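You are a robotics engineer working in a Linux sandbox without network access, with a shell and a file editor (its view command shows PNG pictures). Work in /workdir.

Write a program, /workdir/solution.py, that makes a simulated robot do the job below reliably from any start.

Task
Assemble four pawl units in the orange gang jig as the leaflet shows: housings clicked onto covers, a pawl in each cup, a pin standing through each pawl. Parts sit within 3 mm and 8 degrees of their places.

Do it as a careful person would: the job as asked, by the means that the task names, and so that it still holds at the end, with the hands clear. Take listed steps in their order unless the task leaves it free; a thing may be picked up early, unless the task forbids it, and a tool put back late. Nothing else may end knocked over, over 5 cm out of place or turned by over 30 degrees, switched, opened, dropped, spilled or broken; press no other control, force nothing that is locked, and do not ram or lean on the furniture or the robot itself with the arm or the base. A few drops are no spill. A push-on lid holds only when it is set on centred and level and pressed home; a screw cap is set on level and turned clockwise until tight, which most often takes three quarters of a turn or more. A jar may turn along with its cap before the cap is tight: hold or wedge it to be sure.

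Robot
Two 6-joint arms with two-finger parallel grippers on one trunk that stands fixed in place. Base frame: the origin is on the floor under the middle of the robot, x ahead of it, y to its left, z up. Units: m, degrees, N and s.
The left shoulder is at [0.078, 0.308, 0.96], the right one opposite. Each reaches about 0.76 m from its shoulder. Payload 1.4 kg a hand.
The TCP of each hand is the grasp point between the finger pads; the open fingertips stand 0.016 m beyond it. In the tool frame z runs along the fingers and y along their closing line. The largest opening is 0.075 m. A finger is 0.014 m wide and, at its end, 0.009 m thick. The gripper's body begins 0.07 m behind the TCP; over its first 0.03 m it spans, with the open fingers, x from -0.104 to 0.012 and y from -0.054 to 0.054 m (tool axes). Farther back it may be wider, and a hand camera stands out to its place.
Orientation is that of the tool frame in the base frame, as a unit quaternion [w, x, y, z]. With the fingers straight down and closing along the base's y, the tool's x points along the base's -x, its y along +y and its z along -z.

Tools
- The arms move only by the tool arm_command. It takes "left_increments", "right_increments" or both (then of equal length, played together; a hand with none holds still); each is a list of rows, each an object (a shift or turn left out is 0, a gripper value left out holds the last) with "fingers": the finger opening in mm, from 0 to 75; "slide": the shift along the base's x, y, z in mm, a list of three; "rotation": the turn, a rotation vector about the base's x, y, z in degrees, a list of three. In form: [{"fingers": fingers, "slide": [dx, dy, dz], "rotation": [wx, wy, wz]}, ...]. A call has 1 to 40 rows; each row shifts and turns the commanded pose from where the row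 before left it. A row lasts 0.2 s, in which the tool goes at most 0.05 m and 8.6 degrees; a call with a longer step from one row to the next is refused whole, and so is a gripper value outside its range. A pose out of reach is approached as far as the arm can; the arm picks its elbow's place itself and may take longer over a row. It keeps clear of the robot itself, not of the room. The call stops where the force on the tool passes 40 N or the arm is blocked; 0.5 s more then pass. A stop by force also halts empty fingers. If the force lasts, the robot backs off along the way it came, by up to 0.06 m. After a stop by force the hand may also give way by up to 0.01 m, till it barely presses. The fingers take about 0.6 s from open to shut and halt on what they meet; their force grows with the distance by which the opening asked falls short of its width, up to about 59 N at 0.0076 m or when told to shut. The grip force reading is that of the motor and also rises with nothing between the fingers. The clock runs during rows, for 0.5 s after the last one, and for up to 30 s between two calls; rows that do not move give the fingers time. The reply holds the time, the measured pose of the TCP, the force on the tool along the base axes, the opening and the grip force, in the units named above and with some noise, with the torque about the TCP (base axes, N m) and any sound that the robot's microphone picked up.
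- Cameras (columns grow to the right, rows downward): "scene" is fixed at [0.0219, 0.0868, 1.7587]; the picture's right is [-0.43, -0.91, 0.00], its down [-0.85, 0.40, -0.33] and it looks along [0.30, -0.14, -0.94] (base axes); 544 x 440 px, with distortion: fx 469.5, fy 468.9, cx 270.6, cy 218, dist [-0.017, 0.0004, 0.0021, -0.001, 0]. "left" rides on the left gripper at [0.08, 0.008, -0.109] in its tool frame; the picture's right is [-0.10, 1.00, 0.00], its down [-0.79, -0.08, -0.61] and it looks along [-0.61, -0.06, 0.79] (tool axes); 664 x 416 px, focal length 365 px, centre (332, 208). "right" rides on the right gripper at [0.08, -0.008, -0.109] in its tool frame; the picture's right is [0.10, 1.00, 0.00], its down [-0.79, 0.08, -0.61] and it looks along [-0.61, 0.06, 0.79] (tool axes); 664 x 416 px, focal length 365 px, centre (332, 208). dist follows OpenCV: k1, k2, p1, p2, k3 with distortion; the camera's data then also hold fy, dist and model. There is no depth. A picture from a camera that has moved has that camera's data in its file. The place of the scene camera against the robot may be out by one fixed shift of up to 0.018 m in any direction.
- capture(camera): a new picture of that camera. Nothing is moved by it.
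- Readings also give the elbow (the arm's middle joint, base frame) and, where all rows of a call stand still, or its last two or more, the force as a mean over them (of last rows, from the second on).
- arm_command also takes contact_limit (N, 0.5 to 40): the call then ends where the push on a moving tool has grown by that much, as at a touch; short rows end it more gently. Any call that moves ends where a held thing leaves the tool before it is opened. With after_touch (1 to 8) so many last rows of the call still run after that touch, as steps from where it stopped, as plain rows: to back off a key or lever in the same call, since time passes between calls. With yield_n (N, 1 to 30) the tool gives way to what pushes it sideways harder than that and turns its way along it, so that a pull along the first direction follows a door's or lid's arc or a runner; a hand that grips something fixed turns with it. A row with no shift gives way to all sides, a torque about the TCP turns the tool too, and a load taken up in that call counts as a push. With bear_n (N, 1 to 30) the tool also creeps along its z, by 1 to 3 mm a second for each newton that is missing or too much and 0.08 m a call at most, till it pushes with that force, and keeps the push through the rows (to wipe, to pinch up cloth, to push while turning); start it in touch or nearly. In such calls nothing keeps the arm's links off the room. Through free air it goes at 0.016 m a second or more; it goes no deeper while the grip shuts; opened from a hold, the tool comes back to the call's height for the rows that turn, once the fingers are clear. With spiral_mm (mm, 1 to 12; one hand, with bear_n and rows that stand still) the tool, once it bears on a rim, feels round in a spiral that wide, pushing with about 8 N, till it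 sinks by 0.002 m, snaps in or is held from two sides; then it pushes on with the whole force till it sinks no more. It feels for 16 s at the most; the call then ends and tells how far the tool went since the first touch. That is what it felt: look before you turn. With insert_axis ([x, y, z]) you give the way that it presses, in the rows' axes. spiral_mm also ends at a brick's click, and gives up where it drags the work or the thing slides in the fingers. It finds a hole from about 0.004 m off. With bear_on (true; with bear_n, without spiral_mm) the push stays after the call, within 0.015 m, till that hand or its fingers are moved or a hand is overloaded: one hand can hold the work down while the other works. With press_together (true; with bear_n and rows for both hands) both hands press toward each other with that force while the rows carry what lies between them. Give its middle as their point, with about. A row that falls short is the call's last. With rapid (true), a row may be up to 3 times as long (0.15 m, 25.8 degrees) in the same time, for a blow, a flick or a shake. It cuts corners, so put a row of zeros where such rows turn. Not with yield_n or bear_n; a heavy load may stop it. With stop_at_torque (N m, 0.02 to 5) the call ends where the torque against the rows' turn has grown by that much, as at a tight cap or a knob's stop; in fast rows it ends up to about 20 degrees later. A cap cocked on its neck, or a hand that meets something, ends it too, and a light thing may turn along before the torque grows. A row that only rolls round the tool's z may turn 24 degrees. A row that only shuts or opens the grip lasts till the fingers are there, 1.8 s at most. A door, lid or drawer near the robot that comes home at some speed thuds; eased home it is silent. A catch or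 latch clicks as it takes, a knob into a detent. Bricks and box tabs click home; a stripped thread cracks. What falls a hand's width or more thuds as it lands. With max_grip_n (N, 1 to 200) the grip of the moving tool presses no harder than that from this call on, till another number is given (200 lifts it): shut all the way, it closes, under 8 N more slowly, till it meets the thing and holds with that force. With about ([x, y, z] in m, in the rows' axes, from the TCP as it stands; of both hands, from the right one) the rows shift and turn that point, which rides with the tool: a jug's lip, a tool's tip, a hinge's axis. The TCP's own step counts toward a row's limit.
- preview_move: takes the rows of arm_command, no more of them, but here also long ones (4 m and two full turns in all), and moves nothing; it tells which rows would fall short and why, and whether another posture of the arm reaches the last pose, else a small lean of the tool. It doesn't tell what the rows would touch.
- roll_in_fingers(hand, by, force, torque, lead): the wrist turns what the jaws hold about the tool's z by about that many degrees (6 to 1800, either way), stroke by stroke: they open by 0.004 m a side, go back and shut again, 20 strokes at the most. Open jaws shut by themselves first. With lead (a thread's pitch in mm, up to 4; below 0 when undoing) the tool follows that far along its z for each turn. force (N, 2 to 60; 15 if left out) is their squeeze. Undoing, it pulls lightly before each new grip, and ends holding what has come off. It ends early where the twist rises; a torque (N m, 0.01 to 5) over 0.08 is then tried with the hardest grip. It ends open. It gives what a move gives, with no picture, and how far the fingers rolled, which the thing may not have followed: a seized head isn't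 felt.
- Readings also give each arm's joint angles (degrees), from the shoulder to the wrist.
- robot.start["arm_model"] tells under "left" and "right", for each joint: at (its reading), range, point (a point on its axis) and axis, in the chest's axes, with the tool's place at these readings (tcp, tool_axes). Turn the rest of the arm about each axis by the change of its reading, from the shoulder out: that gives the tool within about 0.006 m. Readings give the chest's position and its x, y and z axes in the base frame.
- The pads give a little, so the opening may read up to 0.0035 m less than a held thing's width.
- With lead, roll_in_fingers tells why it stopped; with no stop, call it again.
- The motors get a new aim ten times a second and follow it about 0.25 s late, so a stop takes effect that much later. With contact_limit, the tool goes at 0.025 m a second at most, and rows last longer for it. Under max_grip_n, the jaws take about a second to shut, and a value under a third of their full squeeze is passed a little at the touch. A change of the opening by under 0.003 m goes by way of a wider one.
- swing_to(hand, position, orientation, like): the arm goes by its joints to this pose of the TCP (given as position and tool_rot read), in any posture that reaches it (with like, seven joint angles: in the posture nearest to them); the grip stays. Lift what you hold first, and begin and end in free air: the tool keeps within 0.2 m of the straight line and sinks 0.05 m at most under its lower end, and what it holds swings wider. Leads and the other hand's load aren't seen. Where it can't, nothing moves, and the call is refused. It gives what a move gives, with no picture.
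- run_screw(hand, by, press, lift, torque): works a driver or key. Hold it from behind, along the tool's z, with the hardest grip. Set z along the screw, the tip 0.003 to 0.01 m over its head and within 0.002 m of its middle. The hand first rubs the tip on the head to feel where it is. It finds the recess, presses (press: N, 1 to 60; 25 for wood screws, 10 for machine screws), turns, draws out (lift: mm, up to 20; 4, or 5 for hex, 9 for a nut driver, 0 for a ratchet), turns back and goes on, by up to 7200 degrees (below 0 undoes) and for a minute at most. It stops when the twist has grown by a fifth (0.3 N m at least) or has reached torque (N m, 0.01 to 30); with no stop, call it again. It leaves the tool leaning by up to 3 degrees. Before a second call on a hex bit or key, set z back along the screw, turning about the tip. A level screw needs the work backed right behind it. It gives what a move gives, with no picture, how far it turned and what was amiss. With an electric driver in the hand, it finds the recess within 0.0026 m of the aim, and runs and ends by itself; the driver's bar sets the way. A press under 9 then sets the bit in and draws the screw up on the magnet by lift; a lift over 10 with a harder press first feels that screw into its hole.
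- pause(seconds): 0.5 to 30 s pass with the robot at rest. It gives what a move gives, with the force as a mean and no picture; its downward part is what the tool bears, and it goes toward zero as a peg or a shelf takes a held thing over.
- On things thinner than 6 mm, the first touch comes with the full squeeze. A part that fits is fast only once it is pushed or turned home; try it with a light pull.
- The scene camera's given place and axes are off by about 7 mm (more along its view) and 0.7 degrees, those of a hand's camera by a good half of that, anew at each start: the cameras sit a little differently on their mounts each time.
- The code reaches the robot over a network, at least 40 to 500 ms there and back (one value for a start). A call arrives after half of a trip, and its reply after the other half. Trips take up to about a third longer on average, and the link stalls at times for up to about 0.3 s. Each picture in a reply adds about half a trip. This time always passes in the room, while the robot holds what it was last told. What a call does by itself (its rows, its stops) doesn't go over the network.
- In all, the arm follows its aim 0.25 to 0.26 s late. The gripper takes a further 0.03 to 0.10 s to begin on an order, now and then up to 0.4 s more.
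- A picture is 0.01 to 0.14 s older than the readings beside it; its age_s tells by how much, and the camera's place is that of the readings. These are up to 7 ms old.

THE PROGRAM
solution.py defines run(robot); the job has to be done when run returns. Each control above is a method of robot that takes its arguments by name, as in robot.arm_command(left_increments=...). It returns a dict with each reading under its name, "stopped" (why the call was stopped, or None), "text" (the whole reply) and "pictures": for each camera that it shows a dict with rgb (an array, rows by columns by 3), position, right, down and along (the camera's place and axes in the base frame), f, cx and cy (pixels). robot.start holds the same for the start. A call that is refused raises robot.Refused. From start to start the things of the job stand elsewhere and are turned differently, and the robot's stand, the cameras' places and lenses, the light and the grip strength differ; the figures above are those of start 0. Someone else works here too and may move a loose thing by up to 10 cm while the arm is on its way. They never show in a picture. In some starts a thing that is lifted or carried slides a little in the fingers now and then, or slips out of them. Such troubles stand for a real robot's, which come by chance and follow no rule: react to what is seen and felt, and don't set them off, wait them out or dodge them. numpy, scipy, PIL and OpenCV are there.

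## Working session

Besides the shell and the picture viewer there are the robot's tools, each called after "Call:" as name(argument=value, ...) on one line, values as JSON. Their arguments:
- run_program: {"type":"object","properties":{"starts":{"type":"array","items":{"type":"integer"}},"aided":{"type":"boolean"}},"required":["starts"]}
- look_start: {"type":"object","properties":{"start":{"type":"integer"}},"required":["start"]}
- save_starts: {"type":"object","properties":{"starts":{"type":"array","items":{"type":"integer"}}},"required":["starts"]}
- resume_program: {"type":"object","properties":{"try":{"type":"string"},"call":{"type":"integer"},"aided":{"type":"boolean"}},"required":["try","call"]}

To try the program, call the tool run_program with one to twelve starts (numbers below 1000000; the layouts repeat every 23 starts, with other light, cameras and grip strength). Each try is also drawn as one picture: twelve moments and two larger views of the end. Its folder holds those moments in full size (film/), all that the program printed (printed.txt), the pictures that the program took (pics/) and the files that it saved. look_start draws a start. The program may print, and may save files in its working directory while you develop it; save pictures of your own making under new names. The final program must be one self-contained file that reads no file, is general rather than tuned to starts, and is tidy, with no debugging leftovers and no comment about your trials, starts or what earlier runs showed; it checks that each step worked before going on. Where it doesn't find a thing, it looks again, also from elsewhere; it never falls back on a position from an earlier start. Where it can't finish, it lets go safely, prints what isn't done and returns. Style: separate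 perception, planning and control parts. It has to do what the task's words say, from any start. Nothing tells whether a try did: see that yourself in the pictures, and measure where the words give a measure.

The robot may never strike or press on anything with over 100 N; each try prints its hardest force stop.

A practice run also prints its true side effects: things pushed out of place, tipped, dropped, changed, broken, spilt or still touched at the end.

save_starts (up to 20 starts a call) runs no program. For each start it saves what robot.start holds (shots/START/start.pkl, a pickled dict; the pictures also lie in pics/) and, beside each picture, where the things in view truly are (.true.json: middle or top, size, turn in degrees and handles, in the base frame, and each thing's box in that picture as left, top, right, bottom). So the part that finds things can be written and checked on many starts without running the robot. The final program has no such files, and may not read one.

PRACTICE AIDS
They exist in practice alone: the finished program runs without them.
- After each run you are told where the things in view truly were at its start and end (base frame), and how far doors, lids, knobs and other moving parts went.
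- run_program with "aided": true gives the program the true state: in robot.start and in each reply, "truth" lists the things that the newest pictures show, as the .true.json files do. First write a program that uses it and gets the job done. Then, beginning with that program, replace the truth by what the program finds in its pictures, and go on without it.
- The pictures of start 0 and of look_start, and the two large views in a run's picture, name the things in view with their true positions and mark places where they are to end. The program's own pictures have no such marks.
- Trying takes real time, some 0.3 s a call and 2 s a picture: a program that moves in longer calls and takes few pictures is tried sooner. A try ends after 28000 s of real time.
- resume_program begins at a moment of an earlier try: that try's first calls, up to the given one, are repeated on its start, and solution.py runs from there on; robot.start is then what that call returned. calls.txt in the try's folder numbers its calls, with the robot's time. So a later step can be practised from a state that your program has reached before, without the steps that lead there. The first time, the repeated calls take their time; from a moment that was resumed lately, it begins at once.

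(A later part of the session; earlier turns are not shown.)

```bash
cd /workdir && cat src/e_scene.py src/f_small.py
```

```text
class Scene:
    """All that is known of the table and of the two hands."""

    def __init__(self, start):
        self.belief, self.bodies, self.views = Belief(), [], []
        self.rigs = {side: Rig(self.belief, start, side) for side in SIDES}

    def all(self, *kinds):
        return [body for body in self.bodies if body.kind in kinds]

    def one(self, kind):
        return next(iter(self.all(kind)), None)

    def standing(self):
        return [body for body in self.bodies if not body.carrier]

    def others(self, view, body):
        """The bodies that may hide this one in a view."""
        if not body.carrier:
            return [other for other in self.standing() if other is not body and other.kind != "leaflet"]
        return [other for other in (view.rig.hand, view.rig.held) if other not in (body, None)]

    def put(self, body, frame, noise, parents=()):
        """Gives a body a new pose, whose error hangs on those of the parents."""
        body.pose = frame
        self.belief.tie(body, noise, parents)
        if body not in self.bodies:
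            self.bodies.append(body)

    def put_on(self, body, support, relative, noise):
        self.put(body, support.pose @ relative, noise, [(support, adjoint(inv(relative)))])

    def put_seen(self, body, frame, view, noise):
        """Enters a body at the height of `frame` on the sight line from a view."""
        to_world = np.kron(np.eye(2), frame[:3, :3])
        ray = frame[:3, 3] - view.pose[:3, 3]
        level = np.diag([1.0, 1, 1, 0, 0, 1])
        level[:3, 2] -= ray / ray[2]
        self.put(body, frame, to_world.T @ noise @ to_world,
                 [(view, to_world.T @ level @ to_world @ adjoint(inv(frame) @ view.pose))])

    def forget(self, body):
        self.bodies.remove(body)
        self.belief.drop(body)

    def observe(self, side, picture):
        """Takes a picture in: first the fingers or what they hold, then all that stands in view."""
        rig = self.rigs[side]
        rig.follow(camera_pose(picture) @ inv(rig.mount))
        view = View(picture, rig)
        self.belief.tie(view, spread(0.1, 0.02), rig.camera_parents())
        self.views.append(view)
        if len(self.views) > 16:
            self.belief.drop(self.views.pop(0))
        self.track(view, [rig.held or rig.hand])
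        view.mask_out([body for body in (rig.hand, rig.held) if body])
        self.track(view, [body for body in self.standing() if worth_tracking(view, body)])
        return view

    def track(self, view, bodies):
        """Fits bodies to a view, leaving out those that the picture doesn't bear out."""
        while bodies:
            fit = Fit(self, [view], bodies)
            view.scores.update({body: (fit.shares[body], fit.lengths[body]) for body in bodies})
            kept = [body for body in bodies if fit.shares[body] > 0.4]
            if not any(fit.lengths[body] for body in bodies if body not in kept):
                fit.commit()
                return
            bodies = kept

    def adopt(self, views, guesses, least_share, least_length):
        """Enters the best of some guesses (kind, pose, noise) at one new body, if the views bear it out."""
        def tried(kind, frame, noise):
            body = Body(kind, frame)
            self.put_seen(body, frame, views[-1], noise)
            return body, Fit(self, views, [body])

        merits = []
        for guess in guesses:
            body, fit = tried(*guess)
            good = fit.shares[body] > least_share and fit.lengths[body] > least_length
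            merits.append(good * fit.shares[body] * fit.lengths[body] ** 0.25)
            self.forget(body)
        if max(merits, default=0) == 0:
            return None
        body, fit = tried(*guesses[np.argmax(merits)])
        fit.commit()
        views[-1].scores[body] = fit.shares[body], fit.lengths[body]
        return body


def worth_tracking(view, body):
    middle = apply(inv(view.pose), body.middle)
    reach = 260 if body.shape.radius < 20 else 520
    return body.kind != "leaflet" and 20 < middle[2] and np.linalg.norm(middle) < reach + body.shape.radius \
        and view.inside(view.pixels(middle), -body.shape.radius * view.focal / middle[2])


def outline_field(views, material, height, cell):
    """The directions in which a material begins, on a level plane, and the plane's points."""
    xs, ys = np.arange(130, 860, cell), np.arange(-680, 680, cell)
    points = np.stack([*np.meshgrid(xs, ys, indexing="ij"), np.full((len(xs), len(ys)), height)], -1)
    total, count = 0, 0
    for view in views:
        pixels = view.project(points)
        seen = view.shows(pixels) & (np.linalg.norm(points - view.pose[:3, 3], axis=-1) < 640)
        level = sample(view.material(material), pixels)
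        slope = np.stack([ndimage.gaussian_filter(level, 1.2, order=order) for order in ((1, 0), (0, 1))], -1)
        total = total + slope / (np.linalg.norm(slope, axis=-1, keepdims=True) + 0.04) * seen[..., None]
        count = count + seen
    return (total / np.maximum(count, 1)[..., None]).astype(np.float32), points


def find_outlines(views, kind, material, height, cell, yaws, least):
    """Yields places where the pictures show a shape's outline, best first, each as its likeliest poses."""
    field, points = outline_field(views, material, height, cell)
    shape = shape_of(kind)
    rim = shape.rim & (shape.cues == material) & (np.abs(shape.points[:, 2] - height) < 7)
    half = int(np.linalg.norm(shape.points[rim, :2], axis=1).max() / cell) + 2
    padded, scores = np.pad(field, ((half, half), (half, half), (0, 0))), []
    for rotation in turn(UP, yaws * DEG):
        stencil = np.zeros((2 * half + 1, 2 * half + 1, 2), np.float32)
        cells = np.round(shape.points[rim] @ rotation[:2].T / cell).astype(int) + half
        np.add.at(stencil, tuple(cells.T), -shape.first[rim] @ rotation[:2].T * shape.length[rim, None])
        scores.append(cv2.matchTemplate(padded, stencil, cv2.TM_CCORR) / shape.length[rim].sum())
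    scores = np.array(scores)
    for _ in range(6):
        if scores.max() < least:
            return
        place = np.unravel_index(scores.argmax(), scores.shape)[1:]
        near = np.linalg.norm(points - points[place], axis=-1) < 45
        local, frames = scores[:, near], []
        for _ in range(2):
            k, cell_index = np.unravel_index(local.argmax(), local.shape)
            frames.append(flat_pose(*points[near][cell_index, :2], 0, yaws[k]))
            local[np.abs((yaws - yaws[k] + 180) % 360 - 180) < 25] = -1
        scores[:, near] = -1
        yield frames


def is_taken(scene, point, margin):
    """Whether a point on the table lies near the middle of a known shell, or under a fixture."""
    return any(np.linalg.norm((body.middle - point)[:2]) < 45 for body in scene.all("cover", "housing")
               if not body.carrier) or \
        any(body.shape.distance(apply(inv(body.pose), point)) < margin
            for body in scene.all("jig", "strip", "rack", "leaflet"))


def discover(scene, view):
    """Looks in one view for the fixtures, covers and housings that are still unknown."""
    def on_table(shift, angle):
        return spread((shift, shift, 0.2), (0.15, 0.15, angle))

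    if not scene.one("jig"):
        for frames in find_outlines([view], "jig", "orange", PLATE, 6, np.arange(-45, 45, 5), 0.4):
            guesses = [("jig", frames[0] @ flat_pose(0, 0, 0, yaw), on_table(6, 3)) for yaw in (0, 90, 180, 270)]
            if scene.adopt([view], guesses, 0.6, 900):
                break
    if not (scene.one("strip") and scene.one("rack")):
        for frames in find_outlines([view], "strip", "blue", 7, 3, np.arange(-90, 90, 4), 0.55):
            if not is_taken(scene, frames[0][:3, 3], 30):
                scene.adopt([view], [(kind, frames[0], on_table(4, 3)) for kind in ("strip", "rack")
                                     if not scene.one(kind)], 0.6, 200)
    if len(scene.all("cover", "housing")) < 2 * len(STATIONS):
        for like, height, least in (("cover", 17, 0.55), ("housing", 9, 0.3)):
            for frames in find_outlines([view], like, "white", height, 2.5, np.arange(-180, 180, 10), least):
                if not is_taken(scene, frames[0][:3, 3], 15):
                    scene.adopt([view], [(kind, frame, on_table(4, 6))
                                         for kind in ("cover", "housing") for frame in frames], 0.65, 130)


def discover_leaflet(scene, views):
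    for frames in find_outlines(views, "leaflet", "white", 1, 5, np.arange(-30, 31, 3), 0.35):
        if frames[0][0, 3] > 450:
            scene.put(Body("leaflet", frames[0]), frames[0], spread(5, 2))
            return


def dark_spots(scene, views, centre, reach):
    """Points around `centre` that look dark in every view that shows them, darkest first."""
    points = np.stack(np.meshgrid(*(centre[k] + np.arange(-reach, reach, 2.0) for k in (0, 1)),
                                  (4, 8, 12, 16, 20), indexing="ij"), -1)
    points = points.reshape(len(points), -1, 3)
    votes, count = 0, 0
    for view in views:
        pixels = view.project(points)
        seen = view.shows(pixels)
        votes = votes + seen * np.log(sample(cv2.GaussianBlur(view.material("grey"), (0, 0), 5), pixels) + 0.05)
        count = count + seen
    darkness = np.exp(votes / np.maximum(count, 1)) * (count >= 2)
    points, darkness = points[darkness > 0.45], darkness[darkness > 0.45]
    for body in scene.standing():
        local = apply(inv(body.pose), points)
        if body.kind in ("strip", "rack"):
            darkness[np.hypot(local[:, 0] - BOLT[0], np.abs(local[:, 1]) - BOLT[1]) < 5] = 0
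        else:
            darkness[body.shape.distance(local) < (12 if body.kind == "cover" else 5)] = 0
    while darkness.any():
        spot = points[darkness.argmax()]
        darkness[np.linalg.norm(points - spot, axis=1) < 9] = 0
        yield spot


def tangent_planes(view, spot):
    """Outward normals of the planes through the camera that touch the dark blob at a spot."""
    centre, radius = view.project(spot), 14 * view.focal / apply(inv(view.pose), spot)[2]
    rows, columns = np.indices(view.clear.shape)
    near = np.hypot(columns - centre[0], rows - centre[1]) < radius
    labels = ndimage.label(near & view.clear & (view.material("grey") > 0.5))[0]
    label = view.shows(centre) and labels[int(centre[1]), int(centre[0])]
    if not label:
        return np.zeros((0, 3))
    blob, directions = np.argwhere(labels == label)[:, ::-1], circle(0, 0, 1)
    touches = blob[(blob @ directions.T).argmax(0)] + 0.5 * directions
    normals = np.c_[directions, -((touches - view.centre) * directions).sum(1) / view.focal]
    return unit(normals[view.shows(touches + 2 * directions)]) @ view.pose[:3, :3].T


@functools.cache
def all_rotations():
    heights = np.linspace(1, -1, 330)
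    leans = turn(UP, 2.39996 * np.arange(330)) @ turn(LEFT, np.arccos(heights))
    return (leans[:, None] @ turn(UP, np.arange(0, 360, 10) * DEG)).reshape(-1, 3, 3)


def pawl_poses(views, spot, count=7):
    """The distinct poses of a pawl whose silhouettes best fill the dark blobs at a spot."""
    planes = [tangent_planes(view, spot) for view in views]
    if sum(len(normals) > 10 for normals in planes) < 2:
        return []
    normals = np.vstack(planes)
    levels = np.concatenate([own @ (view.pose[:3, 3] - spot) for own, view in zip(planes, views)])
    rotations, corners = all_rotations(), shape_of("pawl").corners
    corners = corners[ConvexHull(corners).vertices]
    gaps = levels - functools.reduce(np.maximum, (rotations @ corner @ normals.T for corner in corners))
    rows, weights = np.c_[normals, np.ones(len(normals))], np.ones_like(gaps)
    for _ in range(3):
        normal_matrix = (weights @ (rows[:, :, None] * rows[:, None]).reshape(-1, 16)).reshape(-1, 4, 4)
        shifts = np.linalg.solve(normal_matrix + np.diag([0.01, 0.01, 0.01, 5]), ((weights * gaps) @ rows)[..., None])
        weights = 1 / (1 + (gaps - shifts[..., 0] @ rows.T) ** 2 / 0.5)
    merit, frames = weights.mean(1), []
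    while len(frames) < count and merit.max() > 0.55:
        best = merit.argmax()
        frames.append(pose(spot + shifts[best, :3, 0], rotations[best]))
        merit[(rotations * rotations[best]).sum((1, 2)) > 1 + 2 * np.cos(30 * DEG)] = 0
    return frames


def discover_pawls(scene, views, centre, reach):
    """Enters the unknown pawls that some close views show around a point."""
    found = []
    for spot in itertools.islice(dark_spots(scene, views, centre, reach), 14):
        if len(scene.all("pawl")) >= len(STATIONS) or any(np.linalg.norm(p.middle - spot) < 11 for p in found):
            continue
        rough = scene.adopt(views, [("pawl", frame, spread(1, 7)) for frame in pawl_poses(views, spot)], 0.45, 100)
        if rough:
            scene.forget(rough)
            pawl = scene.adopt(views, [("pawl", rough.pose @ flat_pose(0, 0, 0, spin), spread(0.8, 7))
                                       for spin in (0, 120, 240)], 0.7, 100)
            if pawl and any(np.linalg.norm(p.middle - pawl.middle) < 6 for p in scene.all("pawl") if p is not pawl):
                scene.forget(pawl)
            elif pawl:
                settle_flat(scene, pawl)
                found.append(pawl)
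    return found


def settle_flat(scene, body):
    """Takes a body that looks nearly level to be level, and one that is nearly on the table to be on it."""
    if tilt_of(body.pose) < 9:
        up = body.pose[2, :3]
        scene.belief.measure([body], np.eye(6)[3:5], np.cross(UP, up)[:2], np.full(2, DEG))
        if abs(body.pose[2, 3]) < 2:
            scene.belief.measure([body], np.r_[up, 0, 0, 0][None], -body.pose[2:3, 3], [0.15])
```

```bash
cd /workdir && cat src/g_plan.py
```

```text
# ============================================================================
# Planning
# ============================================================================

FINGERTIP = 17.6
# The hand behind its fingers as rounded boxes (low corner, high corner, radius): palm, wrist, camera.
BULK = (((-104, -54, -100), (12, 54, -60), 3), ((-75, -25, -235), (-15, 25, -100), 30),
        ((20, -10, -122), (87, 10, -118), 26))
ROBOT_STAND = (190, 145)
DOWNWARD = np.diag([-1.0, 1, -1])

Grasps = collections.namedtuple("Grasps", "poses widths costs")
Move = collections.namedtuple("Move", "side grasp width goal index")


def hand_rotations(yaws, tilts):
    """Tool axes with level pads; a positive tilt points the fingers away from the camera."""
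    return turn(UP, np.multiply(yaws, DEG)) @ turn(LEFT, np.multiply(tilts, -DEG)) @ DOWNWARD


def finger_distance(points, width):
    """Distance of points in the tool's axes from the fingers."""
    levels, *sections = np.transpose(FINGER)
    x, y, z = np.moveaxis(points, -1, 0)
    back, front, _, outer = (np.interp(z, levels, section) for section in sections)
    y = np.abs(y) - width / 2
    gaps = np.array([np.maximum(0.77 * (back - x), x - front), np.maximum(-y, y - outer),
                     np.maximum(z - FINGERTIP, levels[0] - z)])
    return np.linalg.norm(np.maximum(gaps, 0), axis=0)


def hand_distance(points, width):
    boxes = [np.linalg.norm(points - np.clip(points, low, high), axis=-1) - radius for low, high, radius in BULK]
    return np.min([finger_distance(points, width), *boxes], axis=0)


def hand_corners(width):
    """The hand's outermost points, each with a radius."""
    sections = (*FINGER[1:], (FINGERTIP, *FINGER[-1][1:]))
    fingers = [grid((back, front), np.outer((-1, 1), (width / 2, width / 2 + outer)).ravel(), [z], [0])
               for z, back, front, _, outer in sections]
    table = np.vstack(fingers + [grid(*zip(low, high), [radius]) for low, high, radius in BULK])
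    return table[:, :3], table[:, 3]


class Obstacles:
    """The table, the robot's own stand and the bodies that stand on the table."""

    def __init__(self, scene, ignore=()):
        self.bodies = [body for body in scene.standing() if body not in ignore]
        self.margins = [10 * (body.kind == "leaflet") for body in self.bodies]
        self.unseen_leaflet = not scene.one("leaflet")

    def distance(self, points):
        """Distance of points from the nearest body or the stand."""
        nearest = np.linalg.norm(np.maximum(points[..., ::2] - ROBOT_STAND, 0), axis=-1)
        for body, margin in zip(self.bodies, self.margins):
            nearest = np.minimum(nearest, body.shape.distance(apply(inv(body.pose), points)) - margin)
        return nearest

    def clearance(self, tools, width, load=None):
        """How far the hand stays from everything at each pose, with the points of a load if given."""
        corners, radii = hand_corners(width)
        if load is not None:
            corners, radii = np.r_[corners, load], np.r_[radii, np.zeros(len(load))]
        corners = apply(tools, corners)
        distances = np.minimum(self.distance(corners), corners[..., 2])
        if self.unseen_leaflet:
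            distances = np.minimum(distances, np.maximum(550 - corners[..., 0], corners[..., 2] - 290))
        nearest = (distances - radii).min(1)
        for body, margin in zip(self.bodies, self.margins):
            close = (body.shape.distance(apply(inv(body.pose), corners)) - radii).min(1) < 45
            if close.any():
                points = apply(inv(tools[close]) @ body.pose, body.shape.skin).astype(np.float32)
                nearest[close] = np.minimum(nearest[close], hand_distance(points, width).min(1) - margin)
        return nearest


def grasp_family(kind, width, line, yaws, tilts, depths, shifts, purchase):
    """Grasps that pinch a part along a line of contact, as rows (pose, width, cost).

    For each way of holding the hand and each depth of the fingertips beyond the line's middle, it
    keeps the sideways shift that covers the most of the line without touching the rest of the part.
    """
    line, skin = np.linspace(*line, 15), shape_of(kind).skin
    for yaw, tilt, depth in grid(yaws, tilts, depths):
        rotation = hand_rotations(yaw, tilt)
        poses = pose(line[7], rotation) @ pose(grid(shifts, [0], [depth - FINGERTIP]))
        points = apply(inv(poses), skin[np.linalg.norm(skin - line[7], axis=1) < width / 2 + 40])
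        free = np.min([finger_distance(points, width + more).min(1) for more in (1.2, 6, 12)], axis=0) > 0.5
        x, _, z = np.moveaxis(apply(inv(poses), line), -1, 0)
        inset = np.min([FINGERTIP - z, FINGER[-1][2] - x, x - FINGER[-1][1]], axis=0)
        covered = free * ramp(inset, 0, 2).mean(1) * np.linalg.norm(line[-1] - line[0])
        best = np.argmax(covered - 0.01 * np.abs(shifts))
        if covered[best] > 0.35 * purchase:
            yield poses[best], width, 3 * max(0, 1 - covered[best] / purchase)


@functools.cache
def grasps_of(kind):
    around, tilts, shifts = np.arange(0, 360, 15), np.arange(-32, 49, 8), np.arange(-8, 8.1, 1)
    if kind == "cover":
        rows = [*grasp_family(kind, 2 * BODY_RADIUS, ((0, 0, 12), (1, 0, 18)), (0, 180), tilts, (5, 7), shifts, 5.5),
                *((frame, width, cost + 3) for frame, width, cost in grasp_family(
                    kind, 69.7, ((5.8, 0, 12), (5.8, 0, 17)), (90, 270), tilts, (7,), shifts, 4))]
    elif kind == "housing":
        rows = grasp_family(kind, 22.44, ((0, 0, 18), (0, 0, 34)), around, tilts, (6, 9), shifts, 13)
    elif kind == "pawl":
        rows = grasp_family(kind, 7.6, ((0, 0, 3.4), (0, 0, 9.5)), around, np.arange(-120, 121, 10),
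                            (-0.5, 1, 2.5), shifts, 3)
    else:
        rows = grasp_family(kind, 4.92, ((0, 0, PIN_LENGTH - 2), (0, 0, PIN_LENGTH)), around, tilts, (5,), shifts, 2)
    return Grasps(*map(np.array, zip(*rows)))


def approach_width(width):
    return min(75, width + (8 if width < 10 else 16))


def release_width(width):
    return min(75, width + (4 if width < 10 else 9))


def reach_costs(rig, tools):
    """What it costs to work at tool poses; infinite where the arm cannot, or cannot lift from there."""
    costs = np.full(tools.shape[:-2], np.inf)
    upright = tools[..., 2, 2] < -0.6
    slack = np.minimum(*(rig.chain.slack(rig.rough_postures(raised(tools[upright], lift))) for lift in (0, 60)))
    lean = np.arccos(np.clip(-tools[upright][:, 2, 2], -1, 1)) / DEG
    costs[upright] = np.where(slack > 2.5, (lean / 28) ** 2 + (np.maximum(11 - slack, 0) / 5) ** 2, np.inf)
    return costs


class Router:
    """Finds the cheapest way to bring a part to one of some goals, at once or by way of a set-down."""

    SET_DOWN = 4.0

    def __init__(self, scene, part, goals, goal_costs, stages, shunned):
        self.rigs, self.obstacles = scene.rigs, Obstacles(scene, [part])
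        self.grasps = grasps_of(part.kind)
        self.count, self.goal_costs = len(self.grasps.poses), np.reshape(goal_costs, (-1, 1))
        self.places = np.concatenate([[part.pose], goals, stages])
        self.goals, self.stages = slice(1, 1 + len(goals)), slice(1 + len(goals), None)
        self.costs = np.full((len(self.places), len(SIDES) * self.count), np.inf)
        self.checked = np.zeros((len(self.places), self.count), bool)
        self.own = np.tile(self.grasps.costs, len(SIDES))
        self._estimate(slice(0, self.goals.stop))
        for side, tool in shunned:
            turned = np.linalg.norm(rotvec(inv(tool) @ part.pose @ self.grasps.poses), axis=1) / DEG
            self.costs[0].reshape(len(SIDES), -1)[SIDES.index(side), turned < 12] += 2

    def _estimate(self, rows):
        tools = self.places[rows, None] @ self.grasps.poses
        self.costs[rows] = np.hstack([reach_costs(self.rigs[side], tools) for side in SIDES])

    def _check(self, place, ranking):
        """Adds the cost of tight clearance to the likeliest grasps at a place that are still unchecked."""
        ranking = np.where(self.checked[place], np.inf, ranking.reshape(len(SIDES), -1).min(0))
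        batch = np.argsort(ranking)[:12]
        for width in set(self.grasps.widths[batch]):
            chosen = batch[np.isfinite(ranking[batch]) & (self.grasps.widths[batch] == width)]
            if len(chosen):
                tools = self.places[place] @ self.grasps.poses[chosen]
                opened = approach_width(width) if place == 0 else release_width(width)
                room = np.min([self.obstacles.clearance(raised(tools, lift), opening) for lift, opening
                               in ((0, width), (0, opened), (8, opened), (22, opened))], axis=0)
                self.costs[place].reshape(len(SIDES), -1)[:, chosen] += \
                    np.where(room > 0.3, 3 * np.exp(-np.maximum(room, 0) / 1.5), np.inf)
                self.checked[place, chosen] = True

    def _legs(self, staged):
        """The cheapest route by the present estimates: its cost, and its legs as (from, to, option)."""
        picking, placing = self.costs[0] + self.own, self.costs[self.goals] + self.goal_costs
        goal, option = np.unravel_index(np.argmin(picking + placing), placing.shape)
        best = picking[option] + placing[goal, option], [(0, 1 + goal, option)]
        if staged:
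            there, onward = picking + self.costs[self.stages], self.costs[self.stages] + self.own + placing.min(0)
            distances = np.linalg.norm(self.places[self.stages, None, :3, 3] - self.places[:2, :3, 3], axis=2)
            totals = there.min(1) + np.minimum(onward.min(1), 50 + distances[:, 1] / 20) + distances.sum(1) / 400
            stage = np.argmin(totals)
            if totals[stage] + self.SET_DOWN < best[0]:
                place, option = self.stages.start + stage, onward[stage].argmin()
                legs = [(0, place, there[stage].argmin()), (place, 1 + placing[:, option].argmin(), option)]
                best = totals[stage] + self.SET_DOWN, legs[:1 + (onward[stage].min() < 50)]
        return best

    def _search(self, staged):
        for _ in range(400):
            cost, legs = self._legs(staged)
            unchecked = [(place, start, end) for start, end, option in legs for place in (start, end)
                         if not self.checked[place, option % self.count]]
            if not np.isfinite(cost) or not unchecked:
                return cost, legs
            place, start, end = unchecked[0]
            self._check(place, self.costs[start] + self.costs[end] + self.own)
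        return np.inf, []

    def first_move(self):
        """The route's first move, with the number of the goal that it ends on, if any; None if there is no way."""
        cost, legs = self._search(False)
        if cost > self.SET_DOWN + 2 and len(self.places) > self.stages.start:
            self._estimate(self.stages)
            cost, legs = self._search(True)
        if not np.isfinite(cost):
            return None
        self.cost, self.legs = cost, legs
        _, end, option = legs[0]
        side, grasp = divmod(option, self.count)
        return Move(SIDES[side], self.grasps.poses[grasp], self.grasps.widths[grasp], self.places[end],
                    end - 1 if end < self.goals.stop else None)


def free_spots(scene, part, outline, count):
    """Bare places on the table, within an outline that is known to be on it, spread evenly."""
    spots = grid(np.arange(250, 620, 12), np.arange(-480, 480, 12), [9])
    room = Obstacles(scene, [part]).distance(spots) - part.shape.radius
    within = np.array([cv2.pointPolygonTest(outline, tuple(spot[:2]), True) for spot in spots])
    merit, chosen = np.where((room > 6) & (within > 0.7 * part.shape.radius), np.minimum(room, 45), 0), []
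    while merit.any() and len(chosen) < count:
        chosen.append(spots[np.argmax(merit - spots[:, 0] / 30 - 1e3 * (merit == 0))] * (1, 1, 0))
        merit[np.linalg.norm(spots[:, :2] - chosen[-1][:2], axis=1) < 55] = 0
    return np.reshape(chosen, (-1, 3))


def resting_poses(part, spots, rotations):
    """The part turned in each way, with its middle over each spot and its lowest point just off the table."""
    frames = pose(rotation=rotations)
    middles = apply(frames, part.shape.middle[None])[:, 0]
    middles[:, 2] = apply(frames, part.shape.corners)[..., 2].min(1) - 0.5
    return pose(spots[:, None] - middles, rotations).reshape(-1, 4, 4)


def plan_move(scene, part, goals, goal_costs, outline, shunned=()):
    """The next move toward a goal. A tipped part is first stood up on the bare table."""
    spots, yaws = free_spots(scene, part, outline, 14), turn(UP, np.arange(0, 360, 30) * DEG)
    if tilt_of(part.pose) < 12:
        router = Router(scene, part, goals, goal_costs, resting_poses(part, spots, yaws), shunned)
        return router.first_move()
    up = part.pose[2, :3]
    leans = np.array([0, 12, 24, 34])
    leans = leans[leans < tilt_of(part.pose)]
    rotations = (yaws[:, None] @ turn(unit(np.cross(up, UP)), leans * DEG)).reshape(-1, 3, 3)
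    spots = spots[np.argsort(np.linalg.norm(spots - part.middle, axis=1) + spots[:, 0])[:5]]
    stages = resting_poses(part, spots, yaws @ part.pose[:3, :3])[:None if tilt_of(part.pose) > 75 else 0]
    costs = np.tile((leans / 20) ** 2, len(spots) * len(yaws))
    move = Router(scene, part, resting_poses(part, spots, rotations), costs, stages, shunned).first_move()
    return move and move._replace(index=None)


def plan_transit(scene, rig, goal):
    """Tool poses by way of which the hand gets to a goal, lifting as little as is safe; None if there are none."""
    obstacles, start = Obstacles(scene), rig.tool()
    load = apply(inv(rig.hand.pose) @ rig.held.pose, thinned(rig.held.shape.skin, 8)) if rig.held else None
    ends = obstacles.clearance(np.array([start, goal]), rig.width, load)
    shares = np.linspace(0, 1, 13)[:, None]

    def is_clear(tools):
        postures = rig.rough_postures(np.array(tools))
        if rig.chain.slack(postures[1:]).min() < 1:
            return False
        for k, (first, second) in enumerate(zip(postures, postures[1:])):
            path = rig.rough_tools(first + shares * (second - first))
            needed = np.minimum(12, np.minimum(*(end - 1 + 0.15 * np.linalg.norm(path[:, :3, 3] - tool[:3, 3], axis=1)
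                                                 for end, tool in zip(ends, (start, goal)))))
            if (obstacles.clearance(path, rig.width, load) < needed).any():
                return False
        return True

    for detour in ([], [parking_pose(rig, 330, 0.6)]):
        for height in (0, 60, 85, 110, 140, 180):
            lifted = [raised(tool, height - tool[2, 3]) if height > tool[2, 3] + 3 else None for tool in (start, goal)]
            tools = [tool for tool in (lifted[0], *detour, lifted[1], goal) if tool is not None]
            if is_clear([start, *tools]):
                return tools
    return None


def parking_pose(rig, ahead=270, aside=1.55):
    """A high pose on the arm's own side."""
    return pose((ahead, aside * rig.chain.points[0, 1], 240), DOWNWARD)


def plan_view(scene, rig, target, distance, yaw=0, tilt=0, avoid=()):
    """The cost and the tool pose of a view of a point, as near as may be to a wanted yaw and tilt.

    The point shows just above the fingertips. Directions near those in `avoid` cost more.
    """
    options = grid(np.arange(-150, 151, 15), np.arange(-30, 41, 10), distance * np.array([1, 1.15, 1.35, 1.7]))
    rotations = hand_rotations(options[:, 0], options[:, 1])
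    camera = inv(rig.hand.pose)
    sight = rotations @ camera[:3, :3] @ unit((0, -0.29, 1))
    tools = pose(target - options[:, 2:] * sight - rotations @ camera[:3, 3], rotations)
    slack = rig.chain.slack(rig.rough_postures(tools))
    costs = ((options[:, 0] - yaw) / 40) ** 2 + ((options[:, 1] - tilt) / 20) ** 2 \
        + 6 * (options[:, 2] / distance - 1) + (np.maximum(10 - slack, 0) / 5) ** 2
    for direction in avoid:
        costs += 6 * ramp(sight @ direction, np.cos(28 * DEG), 1)
    costs[slack < 3] = np.inf
    obstacles = Obstacles(scene)
    for batch in np.array_split(np.argsort(costs)[:np.isfinite(costs).sum()], 30):
        if len(batch):
            rays = target - np.linspace(25, 120, 20)[:, None] * sight[batch, None]
            good = (obstacles.clearance(tools[batch], rig.width) > 14) & (obstacles.distance(rays).min(1) > 4)
            if good.any():
                return costs[batch[good][0]], tools[batch[good][0]]
    return np.inf, None
```

```bash
cd /workdir && cat src/h_arm.py src/i_job.py; cat mk.sh dev/wrap.py dev/draw.py dev/lib.py dev/x1.py dev/fake.py
```

```text
# ============================================================================
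# Control
# ============================================================================

class Trouble(Exception):
    """A step did not work out; the job goes on from what is seen next."""


class Lag:
    """How far each joint rests behind its command: a bias, a share of its load, and its friction."""

    def __init__(self):
        self.terms = np.tile([0, 0, 0.25 * DEG], (6, 1))
        self.cov = np.tile(np.diag([0.4, 0.1, 0.15]) ** 2 * DEG ** 2, (6, 1, 1))

    def predict(self, causes):
        return (self.terms * causes).sum(1)

    def doubt(self, degrees):
        self.cov[:, 0, 0] += (degrees * DEG) ** 2

    def learn(self, causes, lags):
        leverage = np.einsum("jab,jb->ja", self.cov, causes)
        gains = leverage / ((leverage * causes).sum(1, keepdims=True) + (0.1 * DEG) ** 2) * np.abs(causes[:, 2:])
        self.terms += gains * np.clip(lags - self.predict(causes), -DEG, DEG)[:, None]
        self.cov -= gains[:, :, None] * leverage[:, None]
        self.cov[:, 2, 2] += (0.02 * DEG) ** 2


class Arm:
    """Moves one hand to true poses, making up for the soft joints."""

    def __init__(self, robot, scene, side):
        self.robot, self.scene, self.side, self.rig = robot, scene, side, scene.rigs[side]
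        self.aim, self.lag, self.parked = tool_pose(robot.start, side), Lag(), False

    def command(self, rows, **options):
        reply = self.robot.arm_command(**{self.side + "_increments": rows}, **options)
        self.rig.follow(tool_pose(reply, self.side))
        self.rig.open_to(1000 * reply[self.side + "_width"])
        if reply["stopped"] or "bear_n" in options:
            self.aim = tool_pose(reply, self.side)
            self.lag.doubt(0.5)
        return reply

    def look(self):
        return self.scene.observe(self.side, self.robot.capture(camera=self.side)["pictures"][self.side])

    def fingers(self, width, **options):
        return self.command([{"fingers": float(width)}], **options)

    def path(self, end, straight, pace):
        """Postures from here to `end` that start and stop gently, at most `pace` millimetres apart."""
        chain, start = self.rig.chain, self.rig.joints
        first, last = chain.forward(start), chain.forward(end)
        for count in itertools.count(3):
            shares = np.sin(np.linspace(0, np.pi / 2, count + 1))[:, None] ** 2
            postures = start + shares * (end - start)
            if straight:
                turns = Rotation.from_rotvec(shares * rotvec(inv(first) @ last)).as_matrix()
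                line = chain.inverse(pose(first[:3, 3] + shares * (last - first)[:3, 3], first[:3, :3] @ turns))
                postures += np.nan_to_num(line - line[0] - shares * (line[-1] - line[0]))
            tools = chain.forward(postures)
            steps = inv(tools[:-1]) @ tools[1:]
            if np.linalg.norm(steps[:, :3, 3], axis=1).max() < pace \
                    and np.linalg.norm(rotvec(steps), axis=1).max() < min(7.2, pace / 3) * DEG:
                return postures[1:]

    def move(self, tool, straight=True, pace=15, fingers=None, touching=False):
        """Goes to a pose. A move that may end `touching` something tells nothing of the joints' lag."""
        chain, start, end = self.rig.chain, self.rig.joints, self.rig.posture(tool)
        if not chain.slack(end) > 0.5:
            raise Trouble("a pose is out of reach")
        directions = np.sign(end - start) * (np.abs(end - start) > 0.04 * DEG)
        rows, self.parked = [], False
        for posture in self.path(end, straight, pace):
            causes = np.c_[np.ones(6), chain.loads(posture), directions]
            commanded = posture + self.lag.predict(causes)
            rows += self.rows_to(chain.forward(commanded))
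        if fingers is not None:
            rows[0]["fingers"] = float(fingers)
        for first in range(0, len(rows), 39):
            reply = self.command(rows[first:first + 39] + [{}])
            if reply["stopped"]:
                raise Trouble("the arm was stopped: %s" % reply["stopped"])
        self.lag.doubt(0.02 + 0.004 * np.linalg.norm(end - start) / DEG)
        if not touching:
            self.lag.learn(causes, commanded - self.rig.joints)
        return reply

    def rows_to(self, aim):
        slide, rotation = (aim - self.aim)[:3, 3], rotvec(aim @ inv(self.aim)) / DEG
        count = int(max(np.linalg.norm(slide) / 49, np.linalg.norm(rotation) / 8.5)) + 1
        self.aim = aim
        return [{"slide": list(slide / count), "rotation": list(rotation / count)} for _ in range(count)]

    def travel(self, tool, fingers=None):
        """Goes to a pose over and around whatever is in the way."""
        tools = plan_transit(self.scene, self.rig, tool)
        if tools is None:
            raise Trouble("no clear way was found")
        for waypoint in tools:
            far = np.linalg.norm((waypoint - self.rig.tool())[:2, 3]) > 10 or apart(waypoint, self.rig.tool())[1] > 5
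            self.move(waypoint, not far, 42 if far else 25, fingers if waypoint is tool else None)

    def park(self):
        if not self.parked:
            self.travel(parking_pose(self.rig))
            self.parked = True


class Lookout:
    """Takes the cameras to where they are needed, and finds things."""

    def __init__(self, robot):
        self.scene = Scene(robot.start)
        self.arms = {side: Arm(robot, self.scene, side) for side in SIDES}
        self.outline = None

    def use(self, side):
        """An arm, once the other one is out of its way."""
        for other in self.arms.values():
            if other.side != side:
                other.park()
        return self.arms[side]

    def view(self, target, distance, side=None, **wishes):
        """A picture of a point, by whichever arm can take it best; None if neither can."""
        plans = {name: plan_view(self.scene, self.scene.rigs[name], target, distance, **wishes)
                 for name in ([side] if side else SIDES)}
        side = min(plans, key=lambda name: plans[name][0] + 2 * self.arms[name].parked
                   - np.sign(self.scene.rigs[name].chain.points[0, 1]) * target[1] / 100)
        if plans[side][1] is None:
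            return None
        arm = self.use(side)
        arm.travel(plans[side][1], fingers=75)
        return arm.look()

    def close_views(self, target, distance, count, side=None):
        """Pictures of a point from several directions."""
        views = []
        for yaw, tilt in ((0, -10), (50, 10), (-50, 10), (0, 25), (100, 0), (-100, 0))[:count]:
            seen_along = [unit(target - view.pose[:3, 3]) for view in views]
            views += filter(None, [self.view(target, distance, side, yaw=yaw, tilt=tilt, avoid=seen_along)])
        return views

    def missing(self):
        """The kinds of large things that are not all known."""
        wanted = {"jig": 1, "strip": 1, "rack": 1, "cover": len(STATIONS), "housing": len(STATIONS)}
        return [kind for kind, count in wanted.items() if len(self.scene.all(kind)) < count]

    def sweep(self, places, distance, yaw=0, thorough=False):
        """Looks at places (x, y to the arm's own side) with each arm, till nothing is missing."""
        for side, sign in zip(SIDES, (1, -1)):
            for x, y in places:
                if thorough or self.missing():
                    view = self.view(np.array([x, sign * y, 0]), distance, side, yaw=sign * yaw)
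                    if view:
                        discover(self.scene, view)

    def survey(self):
        scene = self.scene
        for arm in self.arms.values():
            discover(scene, arm.look())
        self.sweep(((340, 380), (340, 60), (480, 120), (500, 380), (660, 330), (660, 60)), 340, thorough=True)
        discover_leaflet(scene, scene.views)
        for yaw in (-40, 40):
            self.sweep(grid((300, 450, 600, 740), (0, 220, 440)), 280, yaw)
        self.outline = cv2.convexHull(np.vstack([apply(body.pose, body.shape.corners)[:, :2]
                                                 for body in scene.bodies]).astype(np.float32))

    def find_pawls(self):
        strip, views = self.scene.one("strip"), []
        for y in (-40, 40):
            views += self.close_views(apply(strip.pose, (-5, y, 10)), 185, 3)
        discover_pawls(self.scene, views, strip.middle, 130)
#!/bin/bash
# mk.sh [experiment]: build solution.py; with an experiment file, add the development wrapper
cd /workdir; cat src/*.py > solution.py
if [ -n "$1" ]; then cat dev/draw.py dev/wrap.py "$@" >> solution.py; fi
python3 -m py_compile solution.py && wc -l solution.py

# ---- development wrapper ----
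import pickle,time,os,traceback,copyreg
np.set_printoptions(precision=2,suppress=True,linewidth=200)
_log=open('log.txt','w')
_N={'calls':0,'pics':0,'t':0.0,'truth':None,'robot':None}
def log(*a): print(f"[{_N['calls']} {_N['t']:.0f}s]",*a,file=_log,flush=True)
class Spy:
    def __init__(s,r): _N['robot']=r; s.start=r.start; s.Refused=r.Refused
    def __getstate__(s): return {}
    def __setstate__(s,d):
        r=_N['robot']
        if r: s.start=r.start; s.Refused=r.Refused
    def __getattr__(s,k):
        if k.startswith('__'): raise AttributeError(k)
        f=getattr(_N['robot'],k)
        def g(**kw):
            r=f(**kw); _N['calls']+=1; _N['t']=r.get('time',_N['t']); _N['last']=r
            if r.get('truth'): _N['truth']=r['truth']
            if k!='capture':
                t=r['text']
                if r['stopped'] or any(w in t.lower() for w in('click','thud','short','sound','heard','crack')) or 'bear_n' in kw: log('TEXT',r['stopped'],'|',' / '.join(l for l in t.split('\n') if not l.startswith(('left_','right_','chest','time'))))
            return r
        return g
_obs=Scene.observe
def _observe(s,side,pic):
    t=time.process_time(); rig=s.rigs[side]; pre=rig.camera(); v=_obs(s,side,pic); _N['pics']+=1; n=_N['calls']
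    log('look',side,f'{time.process_time()-t:.1f}s','shift',np.round(apart(pre,v.pose),2),' '.join(f'{b.kind[:3]}{x[0]:.2f}/{x[1]:.0f}' for b,x in v.scores.items() if x[1]))
    if SAVE:
        os.makedirs('ov',exist_ok=True); cv2.imwrite(f'ov/{n:04d}.jpg',overlay(s,v)[:660],[1,88])
    return v
Scene.observe=_observe
_mv=Arm.move
def _move(s,tool,*a,**k):
    p0=s.rig.tool()[:3,3]; r=_mv(s,tool,*a,**k); T=s.rig.tool()
    log('move',s.side[0],tool[:3,3].round(1),'by',round(float(np.linalg.norm(p0-tool[:3,3])),1),'err',(T-tool)[:3,3],'rot',rotvec(T@inv(tool))/DEG,'F',r[s.side+'_wrist_force'],'w',round(s.rig.width,1))
    return r
Arm.move=_move
View.__getstate__=lambda s:{**vars(s),'images':{},'rgb':s.rgb.astype(np.uint8)}
View.__setstate__=lambda s,d:vars(s).update({**d,'rgb':d['rgb'].astype(np.float32)})
Body.__getstate__=lambda s:{k:v for k,v in vars(s).items() if k!='shape'}
def _bs(s,d): vars(s).update(d); s.shape=shape_of(d['kind'])
Body.__setstate__=_bs
class _P(pickle.Pickler):
    def persistent_id(s,o):
        if isinstance(o,type) and globals().get(o.__name__) is o and o.__module__==Scene.__module__: return o.__name__
    def reducer_override(s,o):
        if type(o).__module__==Scene.__module__ and not isinstance(o,(type,tuple,BaseException)) and not callable(o):
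            return copyreg._reconstructor,(type(o),object,None),o.__getstate__()
        return NotImplemented
class _U(pickle.Unpickler):
    def persistent_load(s,n): return globals()[n]
def dump(o,name):
    with open(name,'wb') as f: _P(f).dump(o)
def load(name):
    o=_U(open(name,'rb')).load(); sc=getattr(o,'scene',None)
    if sc:
        for r in sc.rigs.values(): r.open_to(r.width)
    return o
def show(sc):
    for b in sc.bodies: log(' ',b.kind,b.middle.round(1),'z0',round(b.pose[2,3],2),'yaw',round(np.degrees(np.arctan2(b.pose[1,0],b.pose[0,0])),1),'tilt',round(float(tilt_of(b.pose)),1),b.carrier or '')
def overlay(scene,view,bodies=None,scale=2,gamma=0.85,crop=None):
    im=(255*(view.rgb[:,:,::-1]/255)**gamma).astype(np.uint8)
    im=cv2.resize(im,None,fx=scale,fy=scale,interpolation=cv2.INTER_CUBIC)
    if bodies is None: bodies=[b for b in scene.standing() if b.kind!='leaflet']+[view.rig.held or view.rig.hand]
    for b in bodies:
        if not len(b.shape.points): continue
        e=Edges(view,b,scene.others(view,b))
        if len(e.index)<3: continue
        o,s=e.search(2.0)
        for p,oo,ss in zip(e.pixels,o,s):
            q=np.round(((p+0.5)*scale-0.5)*16).astype(int)
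            cv2.circle(im,tuple(q),12,(0,255,0) if ss>0.3 and abs(oo)<0.8 else (255,0,255),-1,cv2.LINE_AA,4)
        f,l=e.agreement(); c=(e.pixels.min(0)*scale).astype(int)
        cv2.putText(im,f'{f/l:.2f}',(int(c[0]),max(12,int(c[1]))),0,0.45,(0,255,255),1)
    if crop is not None:
        x0,x1,y0,y1=[int(c*scale) for c in crop]; im=im[max(0,y0):y1,max(0,x0):x1]
    return im
import sys,pickle,os,glob,json,time
sys.path.insert(0,'/workdir/dev')
for _f in sorted(glob.glob('/workdir/src/*.py')):
    exec(compile(open(_f).read(),_f,'exec'))
from mont import mont
np.set_printoptions(precision=2,suppress=True,linewidth=170)
exec(open('/workdir/dev/draw.py').read())
SAVE=True
def run(robot):
    L=Lookout(Spy(robot))
    try:
        L.survey(); show(L.scene); print('missing',L.missing(),'leaflet',bool(L.scene.one('leaflet')),_N['t'])
        L.find_pawls(); show(L.scene); print('pawls',len(L.scene.all('pawl')),_N['t'])
        for s,a in L.arms.items(): log(s,'lag',(a.lag.terms/DEG).T.round(2).tolist(),'err',(a.rig.errors.values/[[DEG],[DEG],[1],[DEG]]).round(2).tolist(),a.rig.table.values,a.rig.bloom.values)
    except Exception: traceback.print_exc()
    dump(L,'state.pkl')
# dry run with a robot that only echoes poses and black pictures
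import sys,os,pickle; os.makedirs('/workdir/tmp/dry',exist_ok=True); os.chdir('/workdir/tmp/dry'); sys.path.insert(0,'/workdir')
import solution as S, numpy as np
class R:
    Refused=RuntimeError
    def __init__(s):
        s.start=pickle.load(open('/workdir/shots/3/start.pkl','rb')); s.T={k:S.tool_pose(s.start,k) for k in S.SIDES}; s.M={k:S.inv(s.T[k])@S.camera_pose(s.start['pictures'][k]) for k in S.SIDES}; s.t=0
    def arm_command(s,**k):
        r=dict(s.start); r['stopped']=None; r['text']=''
        for side in S.SIDES:
            for row in k.get(side+'_increments',[]):
                assert np.linalg.norm(row.get('slide',0))<=50 and np.linalg.norm(row.get('rotation',0))<=8.6
                s.T[side]=S.pose(s.T[side][:3,3]+row.get('slide',0),S.rot(np.radians(row.get('rotation',[0,0,0])))@s.T[side][:3,:3]); s.t+=0.2
            r[side+'_position']=s.T[side][:3,3]/1000; r[side+'_tool_rot']=np.roll(S.Rotation.from_matrix(s.T[side][:3,:3]).as_quat(),1)
        s.t+=0.8; r['time']=s.t; return r
    def capture(s,camera):
        p=dict(s.start['pictures'][camera]); C=s.T[camera]@s.M[camera]
        if s.t: p['rgb']=p['rgb']*0
        p['position']=C[:3,3]/1000; p['right'],p['down'],p['along']=C[:3,:3].T; return {'pictures':{camera:p}}
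S.Lookout.missing=lambda s:[]
S.run(R()); L=S.load('state.pkl'); print(len(L.scene.bodies))
```

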